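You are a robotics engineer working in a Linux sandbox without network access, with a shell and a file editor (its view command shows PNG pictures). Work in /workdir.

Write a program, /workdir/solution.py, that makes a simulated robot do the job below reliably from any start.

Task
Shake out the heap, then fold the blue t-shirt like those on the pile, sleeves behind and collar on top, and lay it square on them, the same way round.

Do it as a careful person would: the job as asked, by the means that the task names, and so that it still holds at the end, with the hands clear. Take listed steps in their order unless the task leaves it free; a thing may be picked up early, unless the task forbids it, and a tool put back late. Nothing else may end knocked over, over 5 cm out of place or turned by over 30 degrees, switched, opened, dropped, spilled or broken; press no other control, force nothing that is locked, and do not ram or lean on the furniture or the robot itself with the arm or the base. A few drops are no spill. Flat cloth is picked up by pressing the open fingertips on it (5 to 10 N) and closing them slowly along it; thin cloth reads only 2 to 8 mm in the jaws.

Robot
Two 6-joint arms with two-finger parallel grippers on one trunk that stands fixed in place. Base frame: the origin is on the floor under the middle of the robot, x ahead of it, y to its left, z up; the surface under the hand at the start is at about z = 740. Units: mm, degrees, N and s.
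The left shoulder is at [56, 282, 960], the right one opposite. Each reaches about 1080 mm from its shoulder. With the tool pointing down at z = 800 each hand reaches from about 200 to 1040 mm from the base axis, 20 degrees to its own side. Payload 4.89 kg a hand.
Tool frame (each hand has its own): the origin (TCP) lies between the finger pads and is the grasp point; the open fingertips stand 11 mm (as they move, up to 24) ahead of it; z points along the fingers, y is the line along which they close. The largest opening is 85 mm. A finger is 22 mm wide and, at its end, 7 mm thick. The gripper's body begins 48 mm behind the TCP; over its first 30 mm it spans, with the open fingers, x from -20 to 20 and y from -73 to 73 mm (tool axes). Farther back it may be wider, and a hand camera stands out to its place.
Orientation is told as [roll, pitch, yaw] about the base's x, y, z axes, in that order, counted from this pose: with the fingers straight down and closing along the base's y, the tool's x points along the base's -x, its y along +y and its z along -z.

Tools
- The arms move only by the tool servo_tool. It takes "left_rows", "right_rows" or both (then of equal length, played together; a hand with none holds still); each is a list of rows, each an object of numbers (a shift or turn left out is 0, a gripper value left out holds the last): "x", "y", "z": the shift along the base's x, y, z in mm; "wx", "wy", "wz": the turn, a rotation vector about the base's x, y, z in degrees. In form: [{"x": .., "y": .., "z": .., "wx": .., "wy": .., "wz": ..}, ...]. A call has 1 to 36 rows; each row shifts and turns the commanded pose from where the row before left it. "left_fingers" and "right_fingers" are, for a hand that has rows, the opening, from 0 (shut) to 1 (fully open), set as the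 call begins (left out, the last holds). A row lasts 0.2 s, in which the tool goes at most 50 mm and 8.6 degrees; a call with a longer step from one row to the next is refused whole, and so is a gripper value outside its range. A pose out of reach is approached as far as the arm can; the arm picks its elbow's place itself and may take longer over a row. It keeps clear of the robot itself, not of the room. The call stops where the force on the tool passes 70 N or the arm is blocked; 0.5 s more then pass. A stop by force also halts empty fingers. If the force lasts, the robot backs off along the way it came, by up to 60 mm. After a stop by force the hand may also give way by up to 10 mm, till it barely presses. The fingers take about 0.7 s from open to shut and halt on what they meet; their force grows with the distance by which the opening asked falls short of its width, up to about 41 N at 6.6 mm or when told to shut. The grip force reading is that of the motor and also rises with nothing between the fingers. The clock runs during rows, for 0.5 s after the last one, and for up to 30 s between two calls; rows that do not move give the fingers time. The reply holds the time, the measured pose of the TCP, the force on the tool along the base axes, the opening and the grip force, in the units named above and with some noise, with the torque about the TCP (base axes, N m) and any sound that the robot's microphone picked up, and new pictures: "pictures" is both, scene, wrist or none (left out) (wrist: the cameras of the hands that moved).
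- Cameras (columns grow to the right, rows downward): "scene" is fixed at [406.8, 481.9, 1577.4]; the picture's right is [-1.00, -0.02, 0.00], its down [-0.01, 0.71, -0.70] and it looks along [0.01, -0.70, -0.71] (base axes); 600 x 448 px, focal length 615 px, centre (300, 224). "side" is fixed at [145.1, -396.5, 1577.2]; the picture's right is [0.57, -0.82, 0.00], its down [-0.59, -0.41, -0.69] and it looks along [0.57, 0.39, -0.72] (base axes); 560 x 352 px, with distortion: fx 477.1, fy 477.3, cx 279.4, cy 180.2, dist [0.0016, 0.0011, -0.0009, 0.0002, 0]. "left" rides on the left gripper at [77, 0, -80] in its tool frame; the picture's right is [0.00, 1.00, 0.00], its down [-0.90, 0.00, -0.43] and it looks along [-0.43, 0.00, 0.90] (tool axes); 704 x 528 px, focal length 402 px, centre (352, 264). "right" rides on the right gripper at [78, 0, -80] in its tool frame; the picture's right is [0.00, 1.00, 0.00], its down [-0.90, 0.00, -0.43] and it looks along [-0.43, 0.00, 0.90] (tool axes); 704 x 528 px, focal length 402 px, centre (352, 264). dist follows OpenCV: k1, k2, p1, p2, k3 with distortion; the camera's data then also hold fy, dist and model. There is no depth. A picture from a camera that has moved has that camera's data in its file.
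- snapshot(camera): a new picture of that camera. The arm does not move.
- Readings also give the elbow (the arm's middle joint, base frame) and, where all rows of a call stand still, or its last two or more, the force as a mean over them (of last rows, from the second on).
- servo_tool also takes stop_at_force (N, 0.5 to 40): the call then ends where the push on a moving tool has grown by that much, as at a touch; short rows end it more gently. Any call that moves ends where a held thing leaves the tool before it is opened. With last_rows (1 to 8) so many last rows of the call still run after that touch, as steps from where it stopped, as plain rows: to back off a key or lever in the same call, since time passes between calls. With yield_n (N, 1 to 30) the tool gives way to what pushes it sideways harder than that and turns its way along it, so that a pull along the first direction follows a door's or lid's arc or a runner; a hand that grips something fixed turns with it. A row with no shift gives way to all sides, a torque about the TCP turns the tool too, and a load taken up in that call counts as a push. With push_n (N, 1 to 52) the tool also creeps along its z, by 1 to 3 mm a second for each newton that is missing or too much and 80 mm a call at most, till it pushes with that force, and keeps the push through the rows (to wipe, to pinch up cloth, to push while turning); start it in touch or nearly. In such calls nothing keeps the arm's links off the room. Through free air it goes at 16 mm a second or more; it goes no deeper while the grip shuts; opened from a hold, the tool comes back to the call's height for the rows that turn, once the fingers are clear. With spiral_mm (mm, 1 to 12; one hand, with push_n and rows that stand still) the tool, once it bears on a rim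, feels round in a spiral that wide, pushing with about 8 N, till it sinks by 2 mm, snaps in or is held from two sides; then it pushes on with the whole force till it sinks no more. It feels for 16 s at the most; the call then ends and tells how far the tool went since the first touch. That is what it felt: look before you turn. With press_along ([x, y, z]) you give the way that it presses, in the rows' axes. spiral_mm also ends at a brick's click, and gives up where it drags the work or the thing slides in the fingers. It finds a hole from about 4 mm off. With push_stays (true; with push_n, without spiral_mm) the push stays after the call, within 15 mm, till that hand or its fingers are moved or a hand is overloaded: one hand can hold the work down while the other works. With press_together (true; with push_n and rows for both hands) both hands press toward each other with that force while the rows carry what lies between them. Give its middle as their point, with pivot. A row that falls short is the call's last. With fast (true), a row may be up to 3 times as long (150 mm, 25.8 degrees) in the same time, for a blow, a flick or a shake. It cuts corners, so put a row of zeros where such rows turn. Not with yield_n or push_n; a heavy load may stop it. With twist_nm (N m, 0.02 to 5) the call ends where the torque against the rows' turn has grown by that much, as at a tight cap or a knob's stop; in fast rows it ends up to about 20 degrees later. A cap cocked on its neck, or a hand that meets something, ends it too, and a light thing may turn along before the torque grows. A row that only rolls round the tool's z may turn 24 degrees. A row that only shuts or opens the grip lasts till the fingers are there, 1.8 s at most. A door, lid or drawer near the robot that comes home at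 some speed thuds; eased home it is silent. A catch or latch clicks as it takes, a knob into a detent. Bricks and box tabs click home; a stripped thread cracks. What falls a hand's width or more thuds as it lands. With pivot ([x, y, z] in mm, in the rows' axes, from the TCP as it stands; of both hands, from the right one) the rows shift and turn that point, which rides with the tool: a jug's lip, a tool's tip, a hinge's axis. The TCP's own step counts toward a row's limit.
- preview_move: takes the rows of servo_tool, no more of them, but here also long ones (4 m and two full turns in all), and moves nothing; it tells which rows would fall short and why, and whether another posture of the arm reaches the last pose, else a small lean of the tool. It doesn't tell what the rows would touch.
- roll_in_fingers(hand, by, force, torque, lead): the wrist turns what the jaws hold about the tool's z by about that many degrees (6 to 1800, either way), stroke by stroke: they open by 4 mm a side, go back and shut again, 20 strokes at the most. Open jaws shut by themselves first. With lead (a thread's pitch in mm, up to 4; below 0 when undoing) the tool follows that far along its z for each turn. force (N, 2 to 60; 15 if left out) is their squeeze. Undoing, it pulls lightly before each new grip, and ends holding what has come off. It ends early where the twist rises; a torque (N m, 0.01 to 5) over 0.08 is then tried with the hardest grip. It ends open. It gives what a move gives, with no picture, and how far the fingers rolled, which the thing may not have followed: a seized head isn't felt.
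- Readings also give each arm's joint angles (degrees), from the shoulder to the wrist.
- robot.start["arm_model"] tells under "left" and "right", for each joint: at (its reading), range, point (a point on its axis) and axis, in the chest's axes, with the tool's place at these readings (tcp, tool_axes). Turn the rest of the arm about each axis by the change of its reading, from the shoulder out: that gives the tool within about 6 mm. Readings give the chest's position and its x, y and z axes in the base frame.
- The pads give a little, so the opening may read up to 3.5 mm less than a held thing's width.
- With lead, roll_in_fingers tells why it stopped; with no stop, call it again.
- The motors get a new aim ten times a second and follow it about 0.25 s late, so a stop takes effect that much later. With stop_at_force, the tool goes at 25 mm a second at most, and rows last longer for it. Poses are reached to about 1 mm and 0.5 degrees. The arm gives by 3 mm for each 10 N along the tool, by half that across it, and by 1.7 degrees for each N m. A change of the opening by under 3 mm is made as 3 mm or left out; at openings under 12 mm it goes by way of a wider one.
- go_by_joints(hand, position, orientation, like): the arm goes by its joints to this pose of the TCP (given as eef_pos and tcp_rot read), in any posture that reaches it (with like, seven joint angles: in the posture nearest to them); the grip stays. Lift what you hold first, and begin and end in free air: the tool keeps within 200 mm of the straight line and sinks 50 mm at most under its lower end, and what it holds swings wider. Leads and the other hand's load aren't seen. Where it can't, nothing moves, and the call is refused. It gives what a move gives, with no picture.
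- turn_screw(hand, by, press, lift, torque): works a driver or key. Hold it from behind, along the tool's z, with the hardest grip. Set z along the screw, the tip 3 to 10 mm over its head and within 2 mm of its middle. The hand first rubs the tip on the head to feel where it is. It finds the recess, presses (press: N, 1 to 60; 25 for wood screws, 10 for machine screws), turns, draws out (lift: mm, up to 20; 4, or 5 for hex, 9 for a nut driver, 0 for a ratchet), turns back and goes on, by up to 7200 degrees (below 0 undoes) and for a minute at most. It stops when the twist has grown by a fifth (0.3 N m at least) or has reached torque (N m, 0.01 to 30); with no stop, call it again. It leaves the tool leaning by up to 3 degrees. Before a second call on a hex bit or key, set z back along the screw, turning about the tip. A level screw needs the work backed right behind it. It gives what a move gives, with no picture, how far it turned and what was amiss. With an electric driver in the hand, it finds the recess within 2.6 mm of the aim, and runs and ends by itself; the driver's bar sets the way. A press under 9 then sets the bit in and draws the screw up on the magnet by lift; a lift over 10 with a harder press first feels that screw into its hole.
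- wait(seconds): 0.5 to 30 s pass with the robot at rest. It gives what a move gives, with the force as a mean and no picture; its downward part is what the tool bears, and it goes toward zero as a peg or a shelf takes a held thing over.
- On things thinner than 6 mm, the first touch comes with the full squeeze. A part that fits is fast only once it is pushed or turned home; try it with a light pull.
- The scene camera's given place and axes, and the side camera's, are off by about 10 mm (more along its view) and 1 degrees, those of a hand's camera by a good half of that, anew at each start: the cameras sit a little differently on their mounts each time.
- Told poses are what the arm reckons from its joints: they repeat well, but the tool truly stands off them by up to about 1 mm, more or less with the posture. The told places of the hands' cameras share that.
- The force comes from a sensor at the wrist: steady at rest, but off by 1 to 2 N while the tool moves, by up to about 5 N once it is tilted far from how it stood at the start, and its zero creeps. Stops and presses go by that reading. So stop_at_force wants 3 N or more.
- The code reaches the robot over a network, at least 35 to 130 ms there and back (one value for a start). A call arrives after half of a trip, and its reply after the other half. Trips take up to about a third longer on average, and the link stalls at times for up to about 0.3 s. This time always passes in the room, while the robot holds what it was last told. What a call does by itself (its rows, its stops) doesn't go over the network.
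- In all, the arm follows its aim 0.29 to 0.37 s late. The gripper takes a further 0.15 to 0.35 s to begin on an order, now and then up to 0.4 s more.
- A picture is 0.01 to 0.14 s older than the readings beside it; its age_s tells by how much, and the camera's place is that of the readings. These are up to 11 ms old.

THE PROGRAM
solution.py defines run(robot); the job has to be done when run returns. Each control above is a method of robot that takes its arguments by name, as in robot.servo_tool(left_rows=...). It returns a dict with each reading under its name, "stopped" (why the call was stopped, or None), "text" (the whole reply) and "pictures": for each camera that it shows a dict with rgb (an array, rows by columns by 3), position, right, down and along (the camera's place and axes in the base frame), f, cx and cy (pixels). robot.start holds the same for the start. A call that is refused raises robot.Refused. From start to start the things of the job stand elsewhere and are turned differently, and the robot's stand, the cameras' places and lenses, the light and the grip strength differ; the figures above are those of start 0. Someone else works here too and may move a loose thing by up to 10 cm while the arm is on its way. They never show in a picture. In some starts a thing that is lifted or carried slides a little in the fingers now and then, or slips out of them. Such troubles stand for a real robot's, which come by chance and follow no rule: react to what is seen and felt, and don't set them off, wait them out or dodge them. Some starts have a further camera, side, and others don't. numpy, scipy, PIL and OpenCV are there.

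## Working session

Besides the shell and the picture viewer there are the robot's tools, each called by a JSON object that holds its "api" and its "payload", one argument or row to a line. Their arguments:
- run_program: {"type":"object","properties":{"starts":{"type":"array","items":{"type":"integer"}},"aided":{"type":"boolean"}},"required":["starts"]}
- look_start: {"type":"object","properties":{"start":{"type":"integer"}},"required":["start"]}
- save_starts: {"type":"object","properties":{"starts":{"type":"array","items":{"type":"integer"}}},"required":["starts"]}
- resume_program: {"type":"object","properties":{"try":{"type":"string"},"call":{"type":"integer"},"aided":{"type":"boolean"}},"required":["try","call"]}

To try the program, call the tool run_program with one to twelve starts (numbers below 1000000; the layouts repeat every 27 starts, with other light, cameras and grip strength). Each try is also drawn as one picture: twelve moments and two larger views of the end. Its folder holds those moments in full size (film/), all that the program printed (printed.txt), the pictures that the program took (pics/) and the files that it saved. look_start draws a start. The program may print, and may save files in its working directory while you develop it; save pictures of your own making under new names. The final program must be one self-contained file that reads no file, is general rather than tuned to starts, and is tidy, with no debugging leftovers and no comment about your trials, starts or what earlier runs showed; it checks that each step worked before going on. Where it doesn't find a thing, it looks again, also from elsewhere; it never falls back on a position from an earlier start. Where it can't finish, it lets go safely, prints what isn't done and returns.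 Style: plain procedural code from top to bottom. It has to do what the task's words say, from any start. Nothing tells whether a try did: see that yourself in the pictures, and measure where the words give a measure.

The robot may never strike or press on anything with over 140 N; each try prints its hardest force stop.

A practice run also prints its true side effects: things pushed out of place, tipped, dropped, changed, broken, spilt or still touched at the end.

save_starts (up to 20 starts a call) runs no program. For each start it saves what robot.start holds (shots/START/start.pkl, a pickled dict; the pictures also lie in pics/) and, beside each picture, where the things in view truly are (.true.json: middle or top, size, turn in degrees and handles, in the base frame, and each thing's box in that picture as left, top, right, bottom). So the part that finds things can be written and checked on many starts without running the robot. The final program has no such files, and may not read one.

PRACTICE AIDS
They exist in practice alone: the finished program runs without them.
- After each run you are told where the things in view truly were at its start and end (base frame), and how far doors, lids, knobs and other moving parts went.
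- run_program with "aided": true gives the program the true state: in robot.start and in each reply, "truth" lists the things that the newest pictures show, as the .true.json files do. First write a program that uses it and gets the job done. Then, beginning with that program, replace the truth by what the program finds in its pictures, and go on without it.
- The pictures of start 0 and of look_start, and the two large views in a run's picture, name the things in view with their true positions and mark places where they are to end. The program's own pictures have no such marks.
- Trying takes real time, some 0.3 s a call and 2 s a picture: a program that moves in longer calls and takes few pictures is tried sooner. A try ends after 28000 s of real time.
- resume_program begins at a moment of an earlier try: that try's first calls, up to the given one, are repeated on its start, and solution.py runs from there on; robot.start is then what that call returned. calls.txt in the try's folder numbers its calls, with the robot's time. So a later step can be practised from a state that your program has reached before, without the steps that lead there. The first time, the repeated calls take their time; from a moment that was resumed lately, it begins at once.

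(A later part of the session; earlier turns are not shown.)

```bash
cd /workdir/dev; cat see.py shape.py
```

```text
# ---------------------------------------------------------------- pictures

def take(hand, arms=HANDS):
    """A picture of a hand's camera, with the parts of it that the fingers and these arms do not cover."""
    picture = state["robot"].snapshot(camera=hand)["pictures"][hand]
    view = {"hand": hand, "rgb": cv2.GaussianBlur(picture["rgb"].astype(np.float32), (0, 0), 0.7),
            "eye": np.array(picture["position"]), "axes": np.stack([picture[k] for k in ("right", "down", "along")], 1),
            "f": picture["f"], "centre": np.array([picture["cx"], picture["cy"]]) - 0.5}
    free = np.zeros(view["rgb"].shape[:2], np.uint8)
    free[3:305, 3:-3] = 1
    free[305:-3, 250:440] = opening(hand) > 80
    for arm in arms:
        links = posture(arm, position(arm), attitude(arm))[1]
        for k in range(3, 6) if arm == hand else range(7):
            pixels, depths = project(view, np.linspace(*links[k], 12))
            for pixel, depth in zip(pixels[depths > 120], depths[depths > 120]):
                cv2.circle(free, tuple(map(int, pixel)), int(view["f"] * (55 if k in (0, 6) else 85) / depth), 0, -1)
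    view["free"] = free
    return view


def camera(view):
    """Where the camera stood and how, with its mount's error taken out."""
    error = state["mount"][view["hand"]]
    return view["eye"] + view["axes"] @ error[:3], view["axes"] @ turn(error[3:], 1)


def project(view, points):
    eye, axes = camera(view)
    local = (points - eye) @ axes
    return view["centre"] + view["f"] * local[..., :2] / np.maximum(local[..., 2:], 1), local[..., 2]


def sample(view, points):
    """The colours that a view shows at a grid of points, and which of the points it shows."""
    pixels = project(view, points)[0].astype(np.float32)
    colours = cv2.remap(view["rgb"], pixels, None, cv2.INTER_LINEAR) + 3
    return colours / state["white"][view["hand"]], cv2.remap(view["free"], pixels, None, cv2.INTER_NEAREST) > 0


def blueness(colours):
    return (colours[..., 2] - colours[..., 0]) / (colours[..., 2] + colours[..., 0])


def white_of(views):
    """The table's colour in one camera: the commonest pale tint in front of the robot."""
    ahead = np.dstack([*np.mgrid[250:950:7, -250:550:8], np.full((100, 100), TABLE)])
    pixels = np.concatenate([colours[seen] for colours, seen in (sample(view, ahead) for view in views)])
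    tints = blueness(pixels)
    weights, bins = np.histogram(tints, 100, (-0.25, 0.25), weights=pixels[:, 0] ** 4)
    alike = pixels[abs(tints - bins[ndimage.uniform_filter1d(weights, 3).argmax()]) < 0.012]
    return np.median(alike[alike[:, 1] >= np.median(alike[:, 1])], 0)


def spots_of(cells):
    return np.array([GRID[0][0], GRID[1][0]]) + CELL * np.asarray(cells, float)


def cells_of(spots):
    return np.rint((spots - spots_of([0, 0])) / CELL).astype(np.int32)


def top_view(views, z):
    """The plane at height z, each cell from the view that looks down on it most steeply, and the cells seen."""
    points = np.dstack([*np.meshgrid(*GRID, indexing="ij"), np.full((len(GRID[0]), len(GRID[1])), z)])
    colours, best = np.ones(points.shape, np.float32), np.full(points.shape[:2], 1.6)
    for view in views:
        shown, seen = sample(view, points)
        slant = np.hypot(GRID[0][:, None] - view["eye"][0], GRID[1] - view["eye"][1]) / (view["eye"][2] - z)
        better = seen & (slant < best)
        colours[better], best[better] = shown[better], slant[better]
    return colours, best < 1.6


def grown(mask, radius):
    """A mask widened by this radius, or narrowed where it is below zero."""
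    disc = cv2.getStructuringElement(cv2.MORPH_ELLIPSE, (2 * int(abs(radius) / CELL) + 1,) * 2)
    return (cv2.dilate if radius > 0 else cv2.erode)(mask.astype(np.uint8), disc) > 0


def patches(mask, least=0.0):
    """The connected parts of a mask that cover at least this many square mm, largest first."""
    _, labels, stats, _ = cv2.connectedComponentsWithStats(mask.astype(np.uint8), connectivity=4)
    areas = stats[1:, cv2.CC_STAT_AREA] * CELL ** 2
    return [labels == k + 1 for k in np.argsort(-areas)[:4] if areas[k] >= least]


def filled(outline):
    mask = np.zeros((len(GRID[0]), len(GRID[1])), np.uint8)
    return cv2.fillPoly(mask, [cells_of(outline)[:, ::-1].copy()], 1) > 0


def outline_of(mask):
    """The border of a patch, counter-clockwise, as points 2 mm apart."""
    contour = cv2.findContours(mask.astype(np.uint8), cv2.RETR_EXTERNAL, cv2.CHAIN_APPROX_NONE)[0][0]
    points = ndimage.gaussian_filter1d(spots_of(contour[:, 0, ::-1]), 1.2, axis=0, mode="wrap")
    if cv2.contourArea(points.astype(np.float32), oriented=True) < 0:
        points = points[::-1]
    points = np.vstack([points, points[:1]])
    run = np.concatenate([[0], np.cumsum(length(np.diff(points, axis=0)))])
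    return np.stack([np.interp(np.arange(0, run[-1], 2.0), run, points[:, k]) for k in range(2)], 1)


def vantage(hand, spot, height, yaw):
    """A pose from which the hand's camera looks down on a spot, as steeply as the arm can."""
    home = SHOULDER[hand] * [1, 0.7] + 360 * X
    upright = tool(yaw)
    sight = upright @ unit(np.array([-0.21, 0.0, 1.0]))
    for share in np.linspace(0, 1, 41):
        eye = at(spot + share * (home - spot), TABLE + height)
        R = Rotation.align_vectors([at(spot, TABLE) - eye], [sight])[0].as_matrix() @ upright
        if not overreach(*posture(hand, eye - R @ CAMERA_AT, R)).any():
            break
    return eye - R @ CAMERA_AT, R


def look(spots, height=600, yaw=-90):
    """Pictures from above of {hand: spot}."""
    move([{h: vantage(h, spot, height, yaw) for h, spot in spots.items()}], fingers=85, rest=1)
    return [take(h) for h in spots]


# ---------------------------------------------------------------- the table

def rough_table(views):
    """The table top's front, right, back and left edge, to a centimetre or two."""
    colours, seen = top_view(views, TABLE)
    light = colours[..., 1]
    pale = seen & (abs(blueness(cv2.blur(colours, (3, 3)))) < 0.04) & (light > 0.3)
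    pale &= light > 0.8 * ndimage.grey_closing(light, 9)
    top = patches(grown(grown(pale, -10), 10), 2e5)
    if not top or top[0][-1].any() or top[0][:, -1].any():
        raise Trouble("the table cannot be made out")
    return np.array([axis[top[0].sum(1 - k) * CELL > 60][[0, -1]] for k, axis in enumerate(GRID)]).T.ravel()


def edge_pixels(view, edges, side):
    """Where a view from over the table shows one of its edges: a step in tint at the walls, else in brightness."""
    axis, outward = side % 2, 1 if side > 1 else -1
    steps, stations = np.arange(-32, 32, 0.5), np.arange(edges[1 - axis] + 40, edges[3 - axis] - 40, 3.0)
    points = np.full((len(stations), len(steps), 3), TABLE)
    points[..., axis], points[..., 1 - axis] = edges[side] + outward * steps, stations[:, None]
    colours, seen = sample(view, points)
    colours = cv2.GaussianBlur(colours, (0, 0), 2)
    change = np.gradient(blueness(colours) / 0.004 if side > 1 else -colours[..., 1] / 0.012, axis=1)
    index, found = np.arange(len(stations)), change[:, 16:-16].argmax(1) + 16
    bare = np.maximum.accumulate(abs(blueness(colours)), axis=1)[index, found - 14] < 0.08
    good = seen.all(1) & bare & (change[index, found] > 1) & ((view["eye"][axis] - edges[side]) * outward < 0)
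    return project(view, points[index, found][good][::4])[0]


def fit_table(views, edges):
    """Fit the table's edges, and the errors of both cameras' mounts, to the edges in all views."""
    marks = [(view, side, edge_pixels(view, edges, side)) for view in views for side in range(4)]

    def misfit(guess):
        state["mount"] = {"left": guess[:6], "right": guess[6:12]}
        misses = [guess[:12] / np.tile([5, 5, 12, 0.6, 0.6, 0.6], 2), (guess[12:16] - edges) / 30, guess[16:]]
        for view, side, pixels in marks:
            if len(pixels) > 4:
                eye, axes = camera(view)
                ways = np.insert((pixels - view["centre"]) / view["f"], 2, 1, axis=1) @ axes.T
                depths = (TABLE - eye[2]) / ways[:, 2]
                spots = (eye + ways * depths[:, None]) @ turn(UP, guess[16])
                misses.append((spots[:, side % 2] - guess[12 + side]) * view["f"] / depths)
        return np.concatenate(misses)

    start = np.concatenate([state["mount"]["left"], state["mount"]["right"], edges, [0]])
    best = least_squares(misfit, start, loss="soft_l1", x_scale="jac", max_nfev=25).x
    misfit(best)
    return best[12:16]


def survey_table(x):
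    """Find the table, looking from this far ahead, and use its edges to calibrate the hands' cameras."""
    state.update({"far corner": np.full(2, 1e4), "mount": {h: np.zeros(6) for h in HANDS}, "white": {h: 1.0 for h in HANDS}})
    views = []
    for lean in (0, 22):
        move([{"left": (np.array([x, 330, 1400.0]), tool(0, lean, Y)),
               "right": (np.array([x, -170, 1400.0]), tool(0, lean / 2, Y))}], fingers=85, rest=1)
        views += [take(h) for h in HANDS]
    state["white"] = {h: white_of([view for view in views if view["hand"] == h]) for h in HANDS}
    edges = rough_table(views)
    state["far corner"] = edges[2:]
    spots = {"left": edges[:2] + [200, 780], "right": edges[:2] + [200, 150]}
    for height, yaw in ((620, 80), (330, 110), (330, 20), (330, -110), (620, -80)):
        views += look(spots, height, yaw)
    fit_table(views, edges)
    edges = fit_table(views, rough_table(views))
    state["near corner"], state["far corner"] = edges[:2], edges[2:]
    return views


# ---------------------------------------------------------------- shapes

def cloth_in(views, heights):
    """Cloth on or beside the table that fills the space between these heights; its print; and the cells seen."""
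    room = filled(np.array([[0, state["near corner"][1] - 90], [state["far corner"][0] - 8, state["near corner"][1] - 90],
                            state["far corner"] - 8, [0, state["far corner"][1] - 8]]))
    cloth = room
    for z in heights:
        colours, seen = top_view(views, z)
        blue = seen & (blueness(colours) > 0.22)
        printed = ndimage.binary_fill_holes(blue) & seen & ~blue
        cloth = cloth & (blue | printed)
    return grown(grown(cloth, -3), 3), printed, seen | ~room


def corners_of(outline):
    """The indices of an outline's sharp outer corners."""
    before, after = outline - np.roll(outline, 6, 0), np.roll(outline, -6, 0) - outline
    bend = angle_between(before.T, after.T)
    return np.flatnonzero((bend > 25) & (bend == ndimage.maximum_filter1d(bend, 11, mode="wrap")))


def collar_of(outline, facing=None):
    """The middle between the collar's two points, and the direction in which the collar faces; None if none shows."""
    best, found = 3.0, None
    corners = corners_of(outline)
    for first in corners:
        for count in (corners - first) % len(outline):
            if 60 < count < 115:
                arc = np.roll(outline, -first, 0)[:count + 1]
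                middle, width = (arc[0] + arc[-1]) / 2, length(arc[-1] - arc[0])
                out = -left_of(unit(arc[-1] - arc[0]))
                bow = 1 - ((arc - middle) @ left_of(out) / (width / 2)) ** 2
                depth = (middle - arc) @ out @ bow / (bow @ bow)
                score = np.hypot.reduce([(width - 156) / 12, (depth - 27) / 6, np.std((middle - arc) @ out - depth * bow) / 2.5,
                                         0 if facing is None else length(out - facing) / 0.3])
                if score < best:
                    best, found = score, (middle, out)
    return found


def box_of(outline, axis):
    """A folded garment's rectangle: the middle of its foot, its axis from there to the collar, its width and length."""
    for _ in range(3):
        along, beside = outline @ axis, outline @ left_of(axis)
        share = (along - along.min()) / np.ptp(along)
        sides = [(share > 0.12) & (share < 0.75) & (sign * (beside - beside.mean()) > 0) for sign in (1, -1)]
        axis = unit(axis + left_of(axis) * np.mean([np.polyfit(along[k], beside[k], 1)[0] for k in sides]))
    along, beside = outline @ axis, outline @ left_of(axis)
    left, right = (np.median(beside[k]) for k in sides)
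    foot = np.median(along[(share < 0.5) & (abs(beside - (left + right) / 2) < 0.38 * (left - right))])
    return {"foot": foot * axis + (left + right) / 2 * left_of(axis), "axis": axis, "width": left - right,
            "length": along.max() - foot, "outline": outline}


def middle_of(box):
    return box["foot"] + box["axis"] * box["length"] / 2


def overhang(outline, box):
    """How far an outline reaches beyond a rectangle at most."""
    local = (outline - middle_of(box)) @ np.stack([box["axis"], left_of(box["axis"])], 1)
    return (abs(local) - [box["length"] / 2, box["width"] / 2]).max()


def centre_of(mask):
    return spots_of(np.argwhere(mask).mean(0))


def nearest(outline, spot):
    return outline[length(outline - spot).argmin()]


def line_through(points):
    """The straight line that most of these points lie on: a point, the direction, and the typical miss."""
    fit = cv2.fitLine(points.astype(np.float32), cv2.DIST_WELSCH, 6, 0.01, 0.001).ravel().astype(float)
    return fit[2:], fit[:2], np.percentile(abs((points - fit[2:]) @ left_of(fit[:2])), 70)


def edge_facing(outline, direction):
    """The points of an outline at which it faces this direction, to within 25 degrees."""
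    return outline[unit((np.roll(outline, -6, 0) - np.roll(outline, 6, 0))) @ left_of(direction) > 0.9]


# ---------------------------------------------------------------- finding the shirts

def look_closely(spots, heights, pick, again=2):
    """Look down on {hand: spot}, and again where a picked patch of cloth runs out of sight. Gives it and its print."""
    views = []
    for _ in range(again + 1):
        views += look(spots)
        cloth, printed, seen = cloth_in(views, heights)
        patch = pick(cloth)
        hidden = patches(grown(patch, 6) & ~seen, 120)
        if not hidden:
            break
        spot = centre_of(hidden[0])
        spots = {h: spot + other - nearest(np.array([*spots.values()]), spot) for h, other in spots.items()}
    state["views"] = views
    return patch, printed & patch


def find_shirt(spots, again=2):
    """The outline of the loose shirt, and where its print shows (None if it does not)."""
    def pick(cloth):
        found = patches(cloth & ~grown(filled(state["pile"]["outline"]), 10), 2e4)
        if not found:
            raise Trouble("the shirt is not where it was expected")
        return found[0]

    patch, printed = look_closely(spots, [TABLE + 4], pick, again)
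    return outline_of(patch), centre_of(printed) if printed.sum() * CELL ** 2 > 2000 else None


def find_pile(spot, axis=None, top=PILE_TOP):
    """Measure the pile, which stands near this spot."""
    def pick(cloth):
        found = patches(cloth, 5e4)
        if not found:
            raise Trouble("the pile is not where it was expected")
        return min(found, key=lambda patch: length(centre_of(patch) - spot))

    outline = outline_of(look_closely({"left": spot}, [top - 17, top - 2], pick)[0])
    if axis is None:
        collar = collar_of(outline)
        if collar is None:
            raise Trouble("the pile shows no collar")
        axis = collar[1]
    return box_of(outline, axis)


def find_things():
    """Find the table, the pile and the heap; the pile is the larger and squarer of the two. Gives the heap's place."""
    for x in (380, 460, 540):
        try:
            found = patches(cloth_in(survey_table(x), [PILE_TOP - 17, PILE_TOP - 2])[0], 1.5e4)
            if len(found) < 2:
                raise Trouble("the heap and the pile cannot be told apart")
            found.sort(key=lambda patch: -patch.sum() ** 2 / np.prod(cv2.minAreaRect(np.argwhere(patch))[1]))
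            state["pile"] = find_pile(centre_of(found[0]))
            return centre_of(found[1])
        except Trouble as trouble:
            print("Looking again:", trouble)
    raise Trouble("the heap and the pile were not found, so the shirt is untouched")
```

```bash
cd /workdir/dev; sed -n 1,420p steps.py
```

```text
# ---------------------------------------------------------------- handling cloth

def radius(hand, spot):
    return length(spot - SHOULDER[hand])


def x_at(hand, y, distance):
    """The x at which a hand at this y is this far from its shoulder."""
    return SHOULDER[hand][0] + np.sqrt(max(distance ** 2 - (y - SHOULDER[hand][1]) ** 2, 0))


def grip(hand, spot, line, usual):
    """A spot, and a yaw near the usual one that closes the fingers as nearly along a line as lets both tips touch."""
    for change in sorted(range(-90, 91, 5), key=abs):
        yaw = usual + (heading(line) + change - usual) % 180 - 90
        for lean in sorted(range(-40, 51, 2), key=abs):
            R = tool(yaw, lean, unit(spot - SHOULDER[hand]))
            if not overreach(*posture(hand, at(spot, TABLE + 30), R))[:2].any():
                if abs(R[2, 1]) < 0.09:
                    return spot, yaw
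                break
    raise Trouble("the cloth lies out of reach")


def check_unmoved(hand, spot):
    """Make sure that the cloth under a hovering hand lies as it did in the last look."""
    around = np.dstack([*np.mgrid[-45:45:3, -45:45:3], np.zeros((30, 30))]) + at(spot, TABLE + 8)
    colours, seen = sample(take(hand), around)
    for view in state["views"]:
        earlier, shown = sample(view, around)
        both = seen & shown
        if both.sum() > 400 and np.mean((blueness(colours) > 0.22)[both] != (blueness(earlier) > 0.22)[both]) < 0.25:
            return
    raise Missed("the cloth has been moved")


def pinch(grips, width=44, push=7, top=TABLE + 8, hover=140, least=1.0):
    """Press the open fingertips on the cloth at {hand: (spot, yaw)} and close them on at least this thickness."""
    move([{h: (at(spot, top + hover), tool(yaw)) for h, (spot, yaw) in grips.items()}], fingers=width, rest=1)
    for hand, (spot, _) in grips.items():
        check_unmoved(hand, spot)
    move([{h: (at(spot, top + 40), tool(yaw)) for h, (spot, yaw) in grips.items()}])
    for hand in grips:
        touch_down(hand)
    set_fingers(grips, 0, push_n=push, press_along=[0, 0, -1])
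    shift(grips, 6 * UP, rest=3)
    if min(map(opening, grips)) < least:
        let_go(grips, [0, 0], width)
        raise Missed("a pinch caught too little cloth")


def pair(right, left, z, yaw=-90, lean=0, way=X):
    """Poses for both hands at one height, with the same attitude."""
    return {"left": (at(left, z), tool(yaw, lean, way)), "right": (at(right, z), tool(yaw, lean, way))}


def raise_and_stretch(right, way, span, z, yaw=-90):
    """Lift what both hands hold into a line from this place of the right hand, and pull it just taut."""
    goal = pair(right + 20 * way, right + (span - 25) * way, z, yaw)
    if max(position(h)[2] for h in HANDS) < 1000:
        move([{h: (at(0.75 * position(h) + 0.25 * goal[h][0], 1000), attitude(h)) for h in HANDS}, goal])
    else:
        move([goal])
    for step, options in ((55, {"stop_at_force": 3}), (-4, {})):
        move([{h: (position(h) + at(way, 0) * step * sign, attitude(h)) for h, sign in zip(HANDS, (1, -1))}], **options)
    return (position("left") - position("right"))[:2]


def fold_over(grips, point, normal, rise=0.35, lean=0):
    """Carry the pinched spots in arcs to their mirror images across a line, and let go."""
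    stops = []
    for t in np.linspace(0, 1, 7)[1:]:
        stops.append({})
        for hand, (spot, yaw) in grips.items():
            distance = 2 * (point - spot) @ normal
            share = t / 2 + (1 - np.cos(np.pi * t)) / 4
            z = TABLE + 28 + 11 * t + rise * distance * np.sin(np.pi * t)
            stops[-1][hand] = at(spot + share * distance * normal, z), tool(yaw, lean * t, -normal)
    move(stops, step=33)
    let_go(grips, lean * normal, 34 - lean * 0.8)


def retried(step, *arguments):
    """Do a step, up to three times while its grasp misses."""
    for _ in range(2):
        try:
            return step(*arguments)
        except Missed as trouble:
            print("Trying again:", trouble)
    return step(*arguments)


# ---------------------------------------------------------------- shaking out

def tip_to_lift(outline, printed):
    """The wearer's left sleeve where the shirt lies open enough to tell it, else the lobe that sticks out farthest."""
    cloth = filled(outline)
    collar = collar_of(outline) if cloth.sum() * CELL ** 2 > 1.2e5 else None
    if collar:
        side = left_of(collar[1]) * (1 if printed is None else -1)
        tip = outline[(outline @ side).argmax()]
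        if (tip - collar[0]) @ side > 280 > (collar[0] - tip) @ collar[1]:
            return tip, -side
    reach = length(outline - centre_of(cloth))
    lobe = (reach > reach.max() - 20) & (length(outline - outline[reach.argmax()]) < 70)
    tip = nearest(outline, outline[lobe].mean(0))
    return tip, unit(centre_of(cloth) - tip)


def holding():
    return [h for h in HANDS if 1 < opening(h) < 15]


def put_down():
    """Empty the hands. A hanging shirt is lowered so that its held end sticks out toward the right hand."""
    carrier = [h for h in holding() if h == "left" or position(h)[2] > 850][:1]
    for hand in sorted(set(HANDS) - set(carrier)):
        set_fingers([hand], 50)
        shift([hand], max(1000 - position(hand)[2], 1) * UP)
        park([hand])
    for hand in carrier:
        end = np.maximum(state["near corner"] + [170, 110], [450, -300])
        over = end + [50, 230]
        stops = ((position(hand), max(position(hand)[2], 1100)), (over, 1400), (over, 1030), (end, 775))
        try:
            move([{hand: (at(spot, z), tool(-45))} for spot, z in stops])
        finally:
            let_go([hand], [0, 0], 50)
        park([hand])


def lift_by_tip(spots):
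    """Take the shirt up by a tip with the right hand and shake it out. The left hand fetches a tip that lies too far."""
    tip, inward = tip_to_lift(*find_shirt(spots))
    hand = "right" if radius("right", tip) < 1000 else "left"
    park([h for h in HANDS if h != hand])
    pinch({hand: grip(hand, tip + 13 * inward, inward, -45)}, width=50, top=TABLE + 20, hover=190)
    if hand == "left":
        put_down()
        raise Missed("the tip lay beyond the right hand's reach")
    over = state["near corner"] + [300, 380]
    way = unit(over - SHOULDER["right"])
    over = SHOULDER["right"] + way * min(radius("right", over), 745)
    move([{"right": (at(position("right"), 1000), attitude("right"))},
          {"right": (at(over, 1400), tool(heading(way), 50, way))},
          {"right": (at(over, 1690), tool(heading(way), 90, way))}])
    shake(["right"], 120, 3)


def sight_lowest_corner(spot, azimuth, distance):
    """Look sideways at the hanging shirt. Gives the camera's place, and its lowest corner as seen from there or None."""
    R = tool(azimuth, 66, toward(azimuth))
    move([{"left": (spot - distance * R[:, 2], R)}], fingers=85, rest=2)
    view = take("left", arms=())
    across, heights = np.arange(-170, 170, CELL), np.arange(1400, 790, -CELL)
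    points = at(spot, 0) + across[:, None] * at(left_of(toward(azimuth)), 0) + heights[:, None, None] * UP
    colours, seen = sample(view, points)
    for patch in patches(grown(grown(seen & (blueness(colours) > 0.33), -2), 2), 1500):
        rows, columns = np.nonzero(patch)
        if heights[rows.min()] > spot[2] + 60:
            return camera(view)[0], points[rows.max(), int(columns[rows >= rows.max() - 3].mean())]
    return camera(view)[0], None


def catch_lowest_corner():
    """With the left hand, take the corner of the shirt that hangs lowest. A shirt that hangs short is lowered first."""
    spot = at(position("right"), 955)
    distance = radius("left", spot[:2])
    azimuth = heading(spot[:2] - SHOULDER["left"]) - np.degrees(np.arccos(min((distance + 25000 / distance) / 780, 1)))
    while True:
        eye, corner = sight_lowest_corner(spot, azimuth - 35, 300)
        if corner is not None and corner[2] < 1050:
            break
        if position("right")[2] < 1420 or "right" not in holding():
            raise Trouble("the shirt does not hang from the hand")
        shift(["right"], -100 * UP)
    other_eye, other = sight_lowest_corner(corner + 22 * UP, azimuth, 190)
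    if other is None:
        raise Missed("the lowest corner went out of sight")
    shares = np.linalg.lstsq(np.stack([corner - eye, other_eye - other], 1), other_eye - eye, rcond=None)[0]
    sighted, corner = eye + shares[0] * (corner - eye), other_eye + shares[1] * (other - other_eye)
    if length(corner - sighted) > 20:
        raise Missed("the two views disagree about the lowest corner")
    R = attitude("left")
    move([{"left": (corner + at(ahead * toward(azimuth), up), R)} for ahead, up in ((-130, 35), (9, 19))], step=35)
    set_fingers(["left"], 0)
    if opening("left") < 1:
        set_fingers(["left"], 85)
        shift(["left"], -200 * R[:, 2])
        raise Missed("the lowest corner was not caught")


def lay_diagonally():
    """Stretch the shirt between its two corners and draw it out on the table; the right hand lets go."""
    span = length(position("left") - position("right")) + 15
    front, y = state["near corner"] + [50, 40]
    right = np.array([max(front, x_at("right", y, 315)), y])
    way = unit(np.array([max(1.2 * (y + 230), 0, x_at("left", y + span, 315) - right[0]), span]))
    line = raise_and_stretch(right + 240 * X, way, span, 1330)
    stops = ((330, 1300), (330, 1200), (0, 870), (0, 830))
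    move([pair(right - x * left_of(way), right - x * left_of(way) + line, z) for x, z in stops])
    let_go(["right"], [0, 0], 50)
    return right + 200 * way - 240 * left_of(way), way


# ---------------------------------------------------------------- folding

def check_folded(box, proper_length):
    """Make sure that a folded shirt is about as wide as the pile, about this long, and without loose ends."""
    if abs(box["width"] - state["pile"]["width"] + 5) > 25 or abs(box["length"] - proper_length) > 25:
        raise Trouble(f"a fold came out {box['width']:.0f} by {box['length']:.0f} mm")
    if overhang(box["outline"], box) > 20:
        raise Trouble("cloth sticks out of a fold")
    return box


def lay_face_up(spot, way):
    """The left hand holds a hem corner. Add the shoulder of that side, and spread the shirt toward the robot."""
    outline, _ = find_shirt({"right": spot}, again=0)
    collar = collar_of(outline, turn(UP, -125)[:2, :2] @ way)
    if collar is None:
        raise Trouble("the shirt has not fallen open")
    middle, out = collar
    shoulder = nearest(outline, middle + (state["pile"]["width"] / 2 - 2) * left_of(out) - 32 * out)
    pinch({"right": grip("right", shoulder - 20 * out, left_of(out), -45)})
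    front, y = state["near corner"] + [0, 85]
    end = min(np.clip(760, front + 400, front + 500), x_at("left", y + 580, 895) - 65)
    start = max(end - 440, 320)
    line = raise_and_stretch(np.array([start + 60, y]), toward(80), 610, 1310)
    shake(HANDS, 60, 2)
    stops = ((start, 1280), (start + 40, 1190), (end - 20, 790), (end, 772))
    move([pair(np.array([x, y]), [x, y] + line, z, -85) for x, z in stops], step=35)
    let_go(["left"], [0, 0], 50)


def lay_face_down():
    """The right hand holds a shoulder. Add the hem below it, and lay the shirt over with that side folded in."""
    shoulder = position("right")[:2]
    outline, printed = find_shirt({"left": shoulder + [-150, 480]}, again=0)
    if printed is None:
        raise Trouble("the shirt does not lie face up")
    near, far = outline[(outline @ [-1, 1.2]).argmax()], outline[(outline @ [1, 1.2]).argmax()]
    if not 250 < length(far - near) < 520:
        raise Trouble("the hem does not lie open")
    way = unit(far - near)
    hem = nearest(outline, far - (208 - state["pile"]["width"] / 2) * way)
    pinch({"left": grip("left", hem - 24 * left_of(way), way, -90)}, least=2.6)
    span = length(position("left") - position("right"))
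    front, side = state["near corner"]
    y = np.clip(-330, side + 15, side + 90)
    end = np.clip(max(x_at("right", y, 410), x_at("left", y + span, 410)), front + 25, front + 130)
    start = min(end + 535, x_at("right", y, 1015), x_at("left", y + span, 1015))
    line = raise_and_stretch(np.array([min(shoulder[0], 760), y]), Y, span, 1330)
    shake(HANDS, 60, 2)
    stops = ((start, 1290, 55), (start, 1235, 55), (end + 55, 800, 40), (end, 770, 40))
    move([pair(np.array([x, y]), [x, y] + line, z, lean=lean) for x, z, lean in stops], step=35)
    let_go(HANDS, [-45, 0])
    return np.array([end - 10, y - 55])


def fold_far_side(corner):
    """Fold the far sleeve and the far side in, so that the collar ends in the middle."""
    outline, _ = find_shirt({"left": corner + [190, 560], "right": corner + [230, 160]})
    point, axis, miss = line_through(edge_facing(outline, -X))
    axis *= -np.sign(axis[1])
    collar = collar_of(outline, axis)
    if collar is None or miss > 10:
        raise Trouble("the first fold does not lie straight")
    away = left_of(axis)
    below, beside = (collar[0] - outline) @ axis, (outline - point) @ away
    sleeve, hem = outline[beside.argmax()], outline[(beside + below).argmax()]
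    neck, width = point + axis * ((collar[0] - point) @ axis), state["pile"]["width"]
    top = neck + (14 + np.clip(2 * (collar[0] - neck) @ away, width - 22, width - 6)) * away
    bottom = neck + (14 + width - 4) * away - below.max() * axis
    grips = {"left": grip("left", hem + 20 * (axis - away), away, -90), "right": grip("right", sleeve - 17 * away, away, -30)}
    pinch(grips)
    fold_over(grips, top, left_of(unit(bottom - top)))
    return collar[0], axis


def fold_hem(collar, axis):
    """Fold the hem up to just under the collar, by both its corners where the right hand reaches one."""
    outline, _ = find_shirt({"left": collar - 540 * axis, "right": collar - 140 * axis})
    strip = check_folded(box_of(outline, axis), 2 * state["pile"]["length"] - 20)
    axis = strip["axis"]
    foot, beside = strip["foot"], 100 * left_of(axis)
    if radius("right", foot + beside) < max(radius("left", foot + beside + 600 * axis) - 10, 920):
        beside = -beside
    spots = {"left": foot + beside, "right": foot - beside} if radius("right", foot - beside) < 1050 else {"left": foot}
    grips = {h: grip(h, nearest(outline, spot) + 14 * axis, axis, 0) for h, spot in spots.items()}
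    if len(grips) == 1:
        park(["right"])
    pinch(grips, width=56, push=12, top=TABLE + 14, least=2.6)
    fold = foot + (strip["length"] - state["pile"]["length"] - 20) * axis
    level = {h: (spots[h] + (14 + 0.03 * (foot - spots[h])[0]) * axis, grips[h][1]) for h in grips}
    fold_over(level, fold, axis, 0.35 if len(grips) > 1 else 0.22, 15)
    return fold + 200 * axis, axis


# ---------------------------------------------------------------- stacking

def find_package(spot, axis):
    """Measure the folded shirt, which lies near this spot with its collar this way."""
    outline, printed = find_shirt({"left": spot + [-60, 330], "right": spot})
    return {**check_folded(box_of(outline, axis), state["pile"]["length"]), "face up": printed is not None}


def place_for_pile(package):
    """Where the pile's foot has to be, beside the folded shirt, for both hands to work over it."""
    pile = state["pile"]
    spread = pile["outline"] - pile["foot"]
    y = min(max(package["outline"][:, 1].max() + 35 - spread[:, 1].min(), 60), pile["foot"][1])
    least, most = x_at("left", y + 90, 460), x_at("right", y - 90 + 327 * pile["axis"][1], 930) - 327
    x = np.clip(pile["foot"][0], least, most) if least < most else (least + most) / 2
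    return np.array([max(x, state["near corner"][0] + 10 - spread[:, 0].min()), y])


def draw_pile(offset):
    """Press on the middle of the bare pile and draw it over the table."""
    if length(offset) < 15:
        return
    pile = state["pile"]
    spot, yaw = grip("left", middle_of(pile), pile["axis"], -90)
    move([{"left": (at(spot, PILE_TOP + z), tool(yaw))} for z in (160, 40)], fingers=43)
    touch_down("left")
    set_fingers(["left"], 43, push_n=25)
    shift(["left"], at(offset, 0), step=14, push_n=25)
    shift(["left"], 130 * UP, fingers=52)
    state["pile"] = find_pile(middle_of(pile) + offset, pile["axis"])


def astride(spot, face, z, lean=0):
    """Poses for both hands on the folded edge of a package whose front looks in this direction when it hangs."""
    return pair(spot - 90 * left_of(face), spot + 90 * left_of(face), z, heading(face) - 90, lean, face)


def hang_package(package):
    """Take a folded shirt up by its folded edge. Gives the direction in which its front then looks."""
    axis, foot = package["axis"], package["foot"]
    face = axis if package["face up"] else -axis
    pinch({h: grip(h, nearest(package["outline"], p[:2]) + 8 * axis, axis, heading(face) - 90)
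           for h, (p, _) in astride(foot, face, 0).items()}, width=56, push=12, top=TABLE + 20, least=2.6)
    move([astride(foot + ahead * axis, face, TABLE + z) for ahead, z in ((13, 75), (108, 245), (218, 430))], step=35, rest=4)
    return face


def skew_of_package(face):
    """By how many degrees the hanging package points to the left, told from its left shoulder."""
    across, beside = np.mgrid[-80:80:CELL, 10:130:CELL]
    points = position("left") + across[..., None] * at(face, 0) + beside[..., None] * at(left_of(face), 0) - 280 * UP
    colours, seen = sample(take("left"), points)
    found = patches(grown(grown(seen & (blueness(colours) > 0.22), -3), 3), 400)
    return np.clip((beside[found[0]].max() - 62) / 5, -4, 4) if found else 0


def lay_package(spot, axis, foot, new_axis, top):
    """Hang the folded shirt from its folded edge, turn it, and lay it face up on a surface of this height."""
    face = hang_package(find_package(spot, axis))
    axis = toward(heading(new_axis) - skew_of_package(face))
    start = (position("left") + position("right"))[:2] / 2
    move([astride(start + share * (foot + 250 * axis - start), toward(heading(face) + share * angle_between(face, axis)),
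                  PILE_TOP + 400, 30 * share) for share in (1 / 3, 2 / 3, 1)] +
         [astride(foot + 327 * axis, axis, top + 390, 45)], step=35, rest=5)
    stops = ((327, 340, 45), (67, 78, 40), (7, 36, 40))
    move([astride(foot + ahead * axis, axis, top + z, lean) for ahead, z, lean in stops], step=30)
    if len(holding()) < 2:
        raise Trouble("the folded shirt has slipped out of a hand")
    let_go(HANDS, -50 * axis)
    park(HANDS)


def stack(spot, axis):
    """Bring the pile within reach, and lay the folded shirt square on it. A shirt in the pile's way is moved first."""
    package = find_package(spot, axis)
    state["pile"] = find_pile(middle_of(state["pile"]), state["pile"]["axis"])
    state.setdefault("home", state["pile"])
    if place_for_pile(package)[1] > 470:
        foot = np.array([max(state["near corner"][0] + 60, 470), state["near corner"][1] + 80])
        retried(lay_package, spot, axis, foot, X, TABLE)
        spot, axis = foot + 175 * X, X
        package = find_package(spot, axis)
    state["stacking"] = True
    draw_pile(place_for_pile(package) - state["pile"]["foot"])
    pile = state["pile"]
    retried(lay_package, spot, axis, pile["foot"], pile["axis"], PILE_TOP)
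    if overhang(find_pile(middle_of(pile), pile["axis"], PILE_TOP + 12)["outline"], pile) > 25:
        raise Trouble("the shirt does not lie square on the pile")


def take_off_pile():
    """Pick the shirt up from on or beside the pile."""
    pile = state["pile"]
    state["views"] = look({"left": middle_of(pile), "right": middle_of(pile) - 400 * Y})
    depths = ndimage.distance_transform_edt(cloth_in(state["views"], [TABLE + 20])[0] & ~filled(pile["outline"]))
    spot = spots_of(np.unravel_index(depths.argmax(), depths.shape))
    if depths.max() * CELL < 45:
        spot = pile["foot"] + 290 * pile["axis"] - 90 * left_of(pile["axis"])
    park(["right"])
    pinch({"left": grip("left", spot, pile["axis"], -45)}, top=PILE_TOP + 45)


def push_pile_home():
    """Push the pile back by its sides, along lines through its middle, with the fingertips just over the table."""
    for pushes_left in range(4, -1, -1):
        pile, home = state["pile"], state["home"]
        axis, twist = pile["axis"], angle_between(pile["axis"], home["axis"])
        middle = pile["foot"] + axis * home["length"] / 2
        offset = middle_of(home) - middle
        if length(offset) < 28 or not pushes_left:
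            break
        normal = max((axis, -axis, left_of(axis), -left_of(axis)), key=lambda side: side @ offset)
        depth, slant = (home["length"] + 20, 0) if abs(normal @ axis) > 0.5 else (home["width"], 0.4)
        way = normal + np.clip(offset @ left_of(normal) / (offset @ normal), -slant, slant) * left_of(normal)
        lever, twisting = -depth / 2 * way - 17 * normal, turn(UP, twist)
        spot, goal = middle + lever, middle + (offset @ normal) * way + twisting[:2, :2] @ lever
        R = tool((heading(normal) + 135) % 180 - 135, 20, normal)
        move([{"left": (at(spot - 35 * normal, TABLE + z), R)} for z in (190, 110)], fingers=85)
        if not shift(["left"], -93 * UP, stop_at_force=8):
            move([{"left": (at(spot, TABLE + 17), R)}, {"left": (at(goal, TABLE + 17), twisting @ R)}], step=16)
        move([{"left": (position("left") + at(-25 * normal, up), attitude("left"))} for up in (0, 130)])
```

```bash
cd /workdir/dev; sed -n 421,1000p steps.py
```

```text
        state["pile"] = find_pile(middle_of(home), home["axis"], PILE_TOP + 12)
    if length(offset) > 40 or abs(twist) > 20:
        raise Trouble("the pile is not back in its place")


# ---------------------------------------------------------------- the job

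def start_over():
    """Put the shirt down on the free part of the table and the pile in its place. Gives where to look for the shirt."""
    if state["stacking"] and not holding():
        retried(take_off_pile)
    put_down()
    if state["stacking"]:
        draw_pile(middle_of(state["home"]) - middle_of(state["pile"]))
        state["stacking"] = False
    return {"left": state["near corner"] + [280, 680], "right": state["near corner"] + [280, 220]}


def fold_and_stack():
    """Take the shirt from its heap to the top of the pile, beginning anew where a step fails."""
    heap = find_things()
    for attempt in range(ATTEMPTS):
        try:
            retried(lift_by_tip, start_over() if attempt else {"right": heap})
            retried(catch_lowest_corner)
            retried(lay_face_up, *lay_diagonally())
            corner = retried(lay_face_down)
            collar, axis = retried(fold_far_side, corner)
            spot, axis = retried(fold_hem, collar, axis)
            return stack(spot, axis)
        except Trouble as trouble:
            print("An attempt failed:", trouble)
    raise Trouble("the shirt does not lie folded and square on the pile")


def tidy_up():
    """Leave the hands empty and the pile in its place."""
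    put_down()
    if "home" in state:
        push_pile_home()


def run(robot):
    state.clear()
    state.update(robot=robot, reading=robot.start, stacking=False)
    for step in (fold_and_stack, tidy_up, put_down):
        try:
            step()
        except Trouble as trouble:
            print("Not done:", trouble)
```

```bash
cd /workdir/dev; cat dbg.py; echo ------; cat b3.py; echo ------; cat dry.py; echo -----; cat mk.sh res.py ed.py; echo ----; cat fin2.py skew.py
```

```text
# ---- development only
import time, pickle, inspect
T0 = time.time(); SKIP = "run retried inspect_logged look_closely servo move take main".split()
def log(*a):
    with open("log.txt", "a") as f:
        f.write(" ".join(str(np.round(x, 1).tolist() if isinstance(x, (np.ndarray, float)) else x) for x in a) + "\n")
def where():
    return "/".join(f.function for f in inspect.stack(0)[2:12][::-1] if f.function not in SKIP and f.function[0] not in "<_")
def shirt_truth(r):
    return [(t["own_corners"], t["neck"], t["top_z"], t["corners"]) if "own_corners" in t else (t["centre"], t["yaw"]) for t in r.get("truth") or [] if "shirt" in t["name"]]
def keep():
    return {k: v for k, v in state.items() if k not in ("robot", "reading", "views")}
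class Logged:
    def __init__(s, robot):
        s.r = robot; s.n = 0; s.k = 0; s.start = robot.start; s.Refused = robot.Refused
    def note(s, r, tag):
        s.n += 1
        log("#%d" % s.n, tag, "t=%.1f real=%.0f" % (r["time_s"], time.time() - T0), "STOP " + r["stopped"][:90] if r.get("stopped") else "")
        for h in HANDS:
            log("    ", h, r[h + "_eef_pos"], r[h + "_tcp_rot"], "F", r[h + "_contact_force"], "w", r[h + "_gripper_width"], r[h + "_finger_force"], r[h + "_joint angles"])
        extra = [l for l in r.get("text", "").split("\n") if not l.startswith(("time_s", "left", "right", "chest", "stopped in row"))]
        if extra: log("     text", " | ".join(extra)[:400])
        return r
    def servo_tool(s, **a): return s.note(s.r.servo_tool(**a), where())
    def wait(s, **a): return s.note(s.r.wait(**a), where())
    def snapshot(s, camera):
        r = s.r.snapshot(camera=camera); s.n += 1; s.k += 1
        name = "v_%03d_%s" % (s.k, camera)
        pickle.dump(dict(r["pictures"][camera], truth=r.get("truth"), where=where(), state=keep(), reading={k: v for k, v in state["reading"].items() if k != "pictures"}), open(name + ".pkl", "wb"))
        log("#%d" % s.n, "snap", name, where(), shirt_truth(r))
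        return r
PICS = []
def draw(marks=()):
    name, im, a = PICS[-1]
    for p, d in marks:
        q = [tuple(int(v) for v in (np.array(im.shape[1::-1]) - 1 - (cells_of(np.asarray(x)[:2]) - a)[::-1])) for x in (p - d, p + d)]
        cv2.line(im, *q, (0, 0, 255), 2)
    cv2.imwrite(name, im)
_inspect = look_closely
def inspect_logged(spots, heights, pick, again=2):
    patch, printed = _inspect(spots, heights, pick, again)
    col, seen = top_view(state["views"], heights[-1])
    im = np.clip(col[..., ::-1] * 190, 0, 255).astype(np.uint8); im[~seen] = 90
    im[patch & ~grown(patch, -2)] = (0, 255, 0)
    a = np.maximum(cells_of(state["near corner"] - [120, 60]), 0); b = cells_of(state["far corner"])
    im = np.ascontiguousarray(im[a[0]:b[0], a[1]:b[1]][::-1, ::-1])
    w = where()
    cv2.putText(im, "%d %s" % (len(PICS), w[-60:]), (3, 14), 0, 0.45, (0, 0, 255), 1)
    PICS.append(("top_%02d.png" % len(PICS), im, a)); draw()
    log("INSPECT", len(PICS) - 1, w, "area", int(patch.sum() * 4), "print", int(printed.sum() * 4), "views", len(state["views"]))
    return patch, printed
look_closely = inspect_logged
_pinch = pinch
def pinch(grips, *a, **k):
    draw([(s, 20 * toward(y + 90)) for s, y in grips.values()])
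    log("PINCH", {h: (np.round(s).tolist(), round(y)) for h, (s, y) in grips.items()})
    return _pinch(grips, *a, **k)
_box_of = box_of
def box_of(*a):
    b = _box_of(*a)
    log("BOX", where(), "foot", b["foot"], "mid", middle_of(b), "axis %.1f w %.0f l %.0f" % (heading(b["axis"]), b["width"], b["length"]))
    return b
_run = run
def run(robot):
    _run(Logged(robot))
_skew = skew_of_package
def skew_of_package(face):
    r = _skew(face); log("SKEW", float(r)); return r
_overhang = overhang
def overhang(o, b):
    r = _overhang(o, b); log("OVERHANG", where(), r); return r
_print = print
def print(*a):
    log("PRINT", *a); _print("t=%.0f" % state["reading"]["time_s"], *a)
------
def note(name):
    pile = state["pile"]
    b = find_pile(middle_of(pile), pile["axis"], PILE_TOP + 12); o = b["outline"]
    al, be = (o - pile["foot"]) @ pile["axis"], (o - pile["foot"]) @ left_of(pile["axis"])
    print(name, "along %.0f %.0f" % (al.min(), al.max()), " ".join("%d: %.0f %.0f |" % (a, be[abs(al - a) < 25].max(), be[abs(al - a) < 25].min()) for a in (40, 120, 200, 280)))
    return b
def pat(side, ahead, gap=4, z=42):
    pile = state["pile"]; normal = -side * left_of(pile["axis"])
    spot = pile["foot"] + ahead * pile["axis"] - (pile["width"] / 2 + 11 + gap) * normal
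    R = tool((heading(normal) + 135) % 180 - 135)
    move([{"left": (at(spot - 60 * normal, TABLE + h), R)} for h in (190, z)], fingers=85)
    move([{"left": (at(spot - d * normal, TABLE + h), R)} for d, h in ((0, z), (30, z), (30, 190))], step=16)
def body():
    lay_package(np.array([445.0, -190.0]), -Y)
    note("laid")
    pat(1, 270); note("pat left")
    pat(-1, 270); note("pat right")
    pat(1, 270, -3); note("pat left deeper")
------
"""dry run of the whole program with made-up outlines"""
from off import *
from fake import Fake
import inspect as insp, time
def shirt():
    half=[(78,0),(120,35),(365,165),(270,275),(228,255),(235,670)]
    notch=[(l,27*(1-(l/78)**2)) for l in np.linspace(-78,78,13)[1:-1]]
    return np.array([(-l,s) for l,s in half[::-1]]+notch+half,float)   # +l: B side
def one(s,loud=False):
    g=load('motion','see','shape','steps'); st=g['state']; c=np.array(LAY[s],float)
    toward,left_of,unit,heading,filled,position=(g[k] for k in 'toward left_of unit heading filled position'.split())
    W=dict(pile=np.array(PILE[s][:2],float),pa=toward(PILE[s][2]+90),stage='heap')
    def place(P,origin,out,flip=1): return origin+P[:,:1]*flip*left_of(out)-P[:,1:]*out
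    def folded(L,w=135): return np.array([(-w,L),(-w,35),(-78,0)]+[(l,27*(1-(l/78)**2)) for l in np.linspace(-78,78,13)[1:-1]]+[(78,0),(w,35),(w,L)],float)
    def half(point,normal):
        return (np.dstack(np.meshgrid(*g['GRID'],indexing='ij'))-point)@normal>0
    def inspect(spots,heights,pick,again=2):
        g['look'](spots); who=[f.function for f in insp.stack(0)]
        cloth=filled(place(folded(351),W['pile']+175*W['pa'],W['pa'])); pr=cloth&False
        if 'lift_by_tip' in who:
            m=c+[270,390]; cloth|=filled(np.array([m+105*toward(a) for a in range(0,360,20)]))|filled(m+np.array([(0,-50),(-60,-140),(-100,-120),(-50,0)]))
        elif 'lay_face_up' in who:
            spot,way=W['A']; A=spot-200*way+310*left_of(way); out=toward(heading(way)-131)
            cloth|=filled(place(shirt(),A+160*out+348*left_of(out),out))&half(A,-left_of(way))
        elif 'lay_face_down' in who:
            S=position('right')[:2]; m=filled(place(shirt(),S+[-138,-60],-g['Y'])); cloth|=m; pr=m
        elif 'fold_far_side' in who:
            e=W['e']; cloth|=filled(place(shirt(),e+[138,0],-g['Y']))&half(e,g['X'])
        elif 'fold_hem' in who: cloth|=filled(place(folded(670,138),W['e']+[138,0],-g['Y']))
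        elif 'find_shirt' in who:
            cloth|=filled(place(folded(352,138),W['e']+[138,0],-g['Y'])) if 'up' not in W else filled(place(folded(355,142),W['up'][0]+355*W['up'][1],W['up'][1])); pr=cloth if 'up' in W else pr
        st['views']=[]
        p=pick(cloth); return p,pr&p
    def wrap(name,after=None,before=None):
        f=g[name]
        def w(*a,**k):
            if before: before(*a)
            r=f(*a,**k)
            if after: after(r,*a)
            return r
        g[name]=w
    def sight(spot,az,d):
        R=g['tool'](az,66,toward(az)); g['move']([{'left':(spot-d*R[:,2],R)}],fingers=85,rest=2)
        return position('left'),position('right')-[0,0,755]
    g.update(look_closely=inspect,take=lambda h:{'hand':h},white_of=lambda v:1,rough_table=lambda v:np.r_[c,c+[700,1220]],fit_table=lambda v,e:e,check_unmoved=lambda *a:0,sight_lowest_corner=sight)
    def ft():
        g['survey_table'](380); st['pile']=g['find_pile'](W['pile']); return c+[270,390]
    g['find_things']=ft
    wrap('lay_diagonally',lambda r:W.update(A=r)); wrap('lay_face_down',lambda r:W.update(e=r))
    wrap('lay_package',lambda r,p,a,foot,axis,top:W.update(up=(foot if top<750 else foot*0-999,axis))); g['skew_of_package']=lambda f:0
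    wrap('draw_pile',None,lambda o:(W.update(pile=W['pile']+o),print('  draw',o.round(),'foot',(st['pile']['foot']+o).round())))
    fp=g['find_pile']
    def find_pile(spot,*a):
        fr=insp.stack(0)[1]
        if fr.function=='push_pile_home':
            L=fr.frame.f_locals; W['pile']=W['pile']+(L['offset']@L['normal'])*L['way']; print('  push',(L['offset']@L['normal']*L['way']).round())
        return fp(spot,*a)
    g['find_pile']=find_pile
    gr=g['grip']
    def grip(h,spot,line,usual):
        r=gr(h,spot,line,usual); ch=(r[1]+90-heading(line)+90)%180-90
        if abs(ch)>12: print('  grip turned',round(ch),h,spot.round(),insp.stack(0)[1].function)
        return r
    g['grip']=grip
    rs=g['raise_and_stretch']
    def ras(right,way,span,*a): f.taut=span; return rs(right,way,span,*a)
    g['raise_and_stretch']=ras
    f=Fake(g,loud=loud); print('layout',s,c,PILE[s]); t=time.time(); g['run'](f); print('  sim %.0f s, cpu %.0f'%(f.t,time.time()-t))
if __name__=='__main__':
    a=sys.argv[1:]; loud='v' in a; a=[int(x) for x in a if x!='v']
    for s in a or LAY: one(s,loud)
-----
cd /workdir/dev; cat motion.py see.py shape.py steps.py "$@" > ../solution.py; python3 -m pyflakes ../solution.py 2>/dev/null; python3 -c "import ast;ast.parse(open('/workdir/solution.py').read())"
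"""res.py RUNDIR CALL body.py: build a solution.py that restores the program's state as of that call and runs body()"""
import sys,re,pickle,base64,subprocess
run,call,body=sys.argv[1],int(sys.argv[2]),sys.argv[3]
name=None
for l in open('/workdir/runs/%s/log.txt'%run):
    m=re.match(r'#(\d+) snap (\S+)',l)
    if m:
        name=m.group(2)
        if int(m.group(1))>=call: break
st=pickle.load(open('/workdir/runs/%s/%s.pkl'%(run,name),'rb'))['state']
open('_r.py','w').write('''
import base64
def run(robot):
    state.clear(); state.update(pickle.loads(base64.b64decode(%r)))
    state.update(robot=Logged(robot), reading=robot.start); state.setdefault("stacking", False)
    try: body()
    except Trouble as t: print("TROUBLE", t)
def shot(name, cam="scene"):
    cv2.imwrite(name + ".png", np.uint8(state["robot"].r.snapshot(camera=cam)["pictures"][cam]["rgb"][..., ::-1]))
'''%base64.b64encode(pickle.dumps(st)))
subprocess.run(['sh','mk.sh','dbg.py','_r.py',body]); print('state of',name)
class Ed:
    def __init__(s,f): s.f=f; s.s=open(f).read()
    def rep(s,a,b):
        assert s.s.count(a)==1,(s.s.count(a),a)
        s.s=s.s.replace(a,b); s.save()
    def between(s,a,b,new):
        i=s.s.index(a); j=s.s.index(b,i+1); s.s=s.s[:i]+new+s.s[j:]; s.save()
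    def save(s): open(s.f,'w').write(s.s)
----
"""fin2.py RUNDIRS...: for each lay, the package before and the stack after, with rectangles"""
from off import *
src=open('fin.py').read(); exec(src[src.index("g=load"):src.index("ims=[]")])
ims=[]
for r in sys.argv[1:]:
  for r in sorted(glob.glob('/workdir/runs/'+r)):
    F=sorted(glob.glob(r+'/v_*.pkl')); P=[pickle.load(open(f,'rb')) for f in F]; W=[p['where'] for p in P]; s=r.split('/')[-1].replace('start','')
    for n in [i for i in range(len(W)-1) if 'skew_of' in W[i]]:
        j=[i for i in range(max(n-6,0),n) if 'find_package' in W[i]][-2:]
        st.update(P[j[-1]]['state']); V=[view(g,F[i]) for i in j]
        cl=cloth_in(V,[752])[0]&~grown(filled(st['pile']['outline']),10); o=outline_of(patches(cl)[0]); b=box_of(o,-Y)
        if b['width']>b['length']: b=box_of(o,X)
        ims.append(crop(V,b,752,'%s pkg %.0fx%.0f ax %.1f'%(s,b['width'],b['length'],heading(b['axis']))))
        k=n+1; st.update(P[k]['state']); b=st['pile']; t=[x for x in P[k]['truth'] or [] if 'own_corners' in x]
        ims.append(crop([view(g,F[k])],b,793,'%s laid top %s'%(s,t[0]['top_z'] if t else ''),t[0]['corners']+[t[0]['neck']] if t else ()))
mont(ims,'/workdir/dev/m.png',6 if len(ims)>4 else 4,320,376)
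"""skew.py RUNS: package shape, grips and laid result"""
from off import *
import re, ast
src=open('fin.py').read(); exec(src[src.index("g=load"):src.index("ims=[]")])
nearest=g['nearest']; ab=g['angle_between']
def underline(v,b,z):
    a=b['axis']; u,w=np.meshgrid(np.arange(60,300,1.0),np.arange(-130,130,1.0),indexing='ij')
    c,seen=sample(v,np.dstack([b['foot']+u[...,None]*a+w[...,None]*left_of(a),np.full(u.shape,z)]))
    m=seen&(g['blueness'](c)<-0.15)
    if m.sum()<200: return None
    m=patches(m)[0]; k=np.polyfit(w[m],u[m],1); return u[m].mean(),(w[m].max()+w[m].min())/2,-np.degrees(np.arctan(k[0]))
for r in sys.argv[1:]:
  for r in sorted(glob.glob('/workdir/runs/'+r)):
    F=sorted(glob.glob(r+'/v_*.pkl')); P=[pickle.load(open(f,'rb')) for f in F]; W=[p['where'] for p in P]; s=r.split('/')[-1].replace('start','')
    for n in [i for i in range(len(W)-2) if 'lay_package' in W[i] and 'lay_package' not in W[i+1] and 'find_pile' in W[i+1]]:
        j=[i for i in range(max(n-6,0),n) if 'find_package' in W[i]][-2:]
        st.update(P[j[-1]]['state']); V=[view(g,F[i]) for i in j]
        cl=cloth_in(V,[752])[0]&~grown(filled(st['pile']['outline']),10); o=outline_of(patches(cl)[0]); b=box_of(o,-Y); a=b['axis']
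        if b['width']>b['length']: b=box_of(o,X); a=b['axis']
        d=[(b['foot']-nearest(o,b['foot']+k*90*left_of(a)))@a for k in (1,-1)]; c=collar_of(o,a)
        rd=P[j[-1]+1]['reading']; gl,gr=(np.array(rd[h+'_eef_pos'][:2]) for h in ('left','right'))
        gs=(gl-gr)@a
        st.update(P[n+1]['state']); pile=st['pile']; v=view(g,F[n+1]); u=underline(v,pile,800)
        oo=outline_of(patches(cloth_in([v],[774,789])[0])[0]); al,be=(oo-pile['foot'])@pile['axis'],(oo-pile['foot'])@left_of(pile['axis'])
        w=[P[n]['reading'][h+'_gripper_width'] for h in ('left','right')]
        print('%-7s w %3.0f slant %4.0f gripslant %4.0f collar off %s | line %s | left %3.0f right %3.0f along %3.0f %3.0f'%(s,b['width'],d[0]-d[1],gs,'%4.0f ang %4.1f'%((c[0]-b['foot'])@left_of(a),ab(a,c[1])) if c else '   ?         ','%3.0f %4.0f %4.1f'%u if u else '?',be.max(),-be.min(),al.min(),al.max()),w,pile['foot'].round())
```

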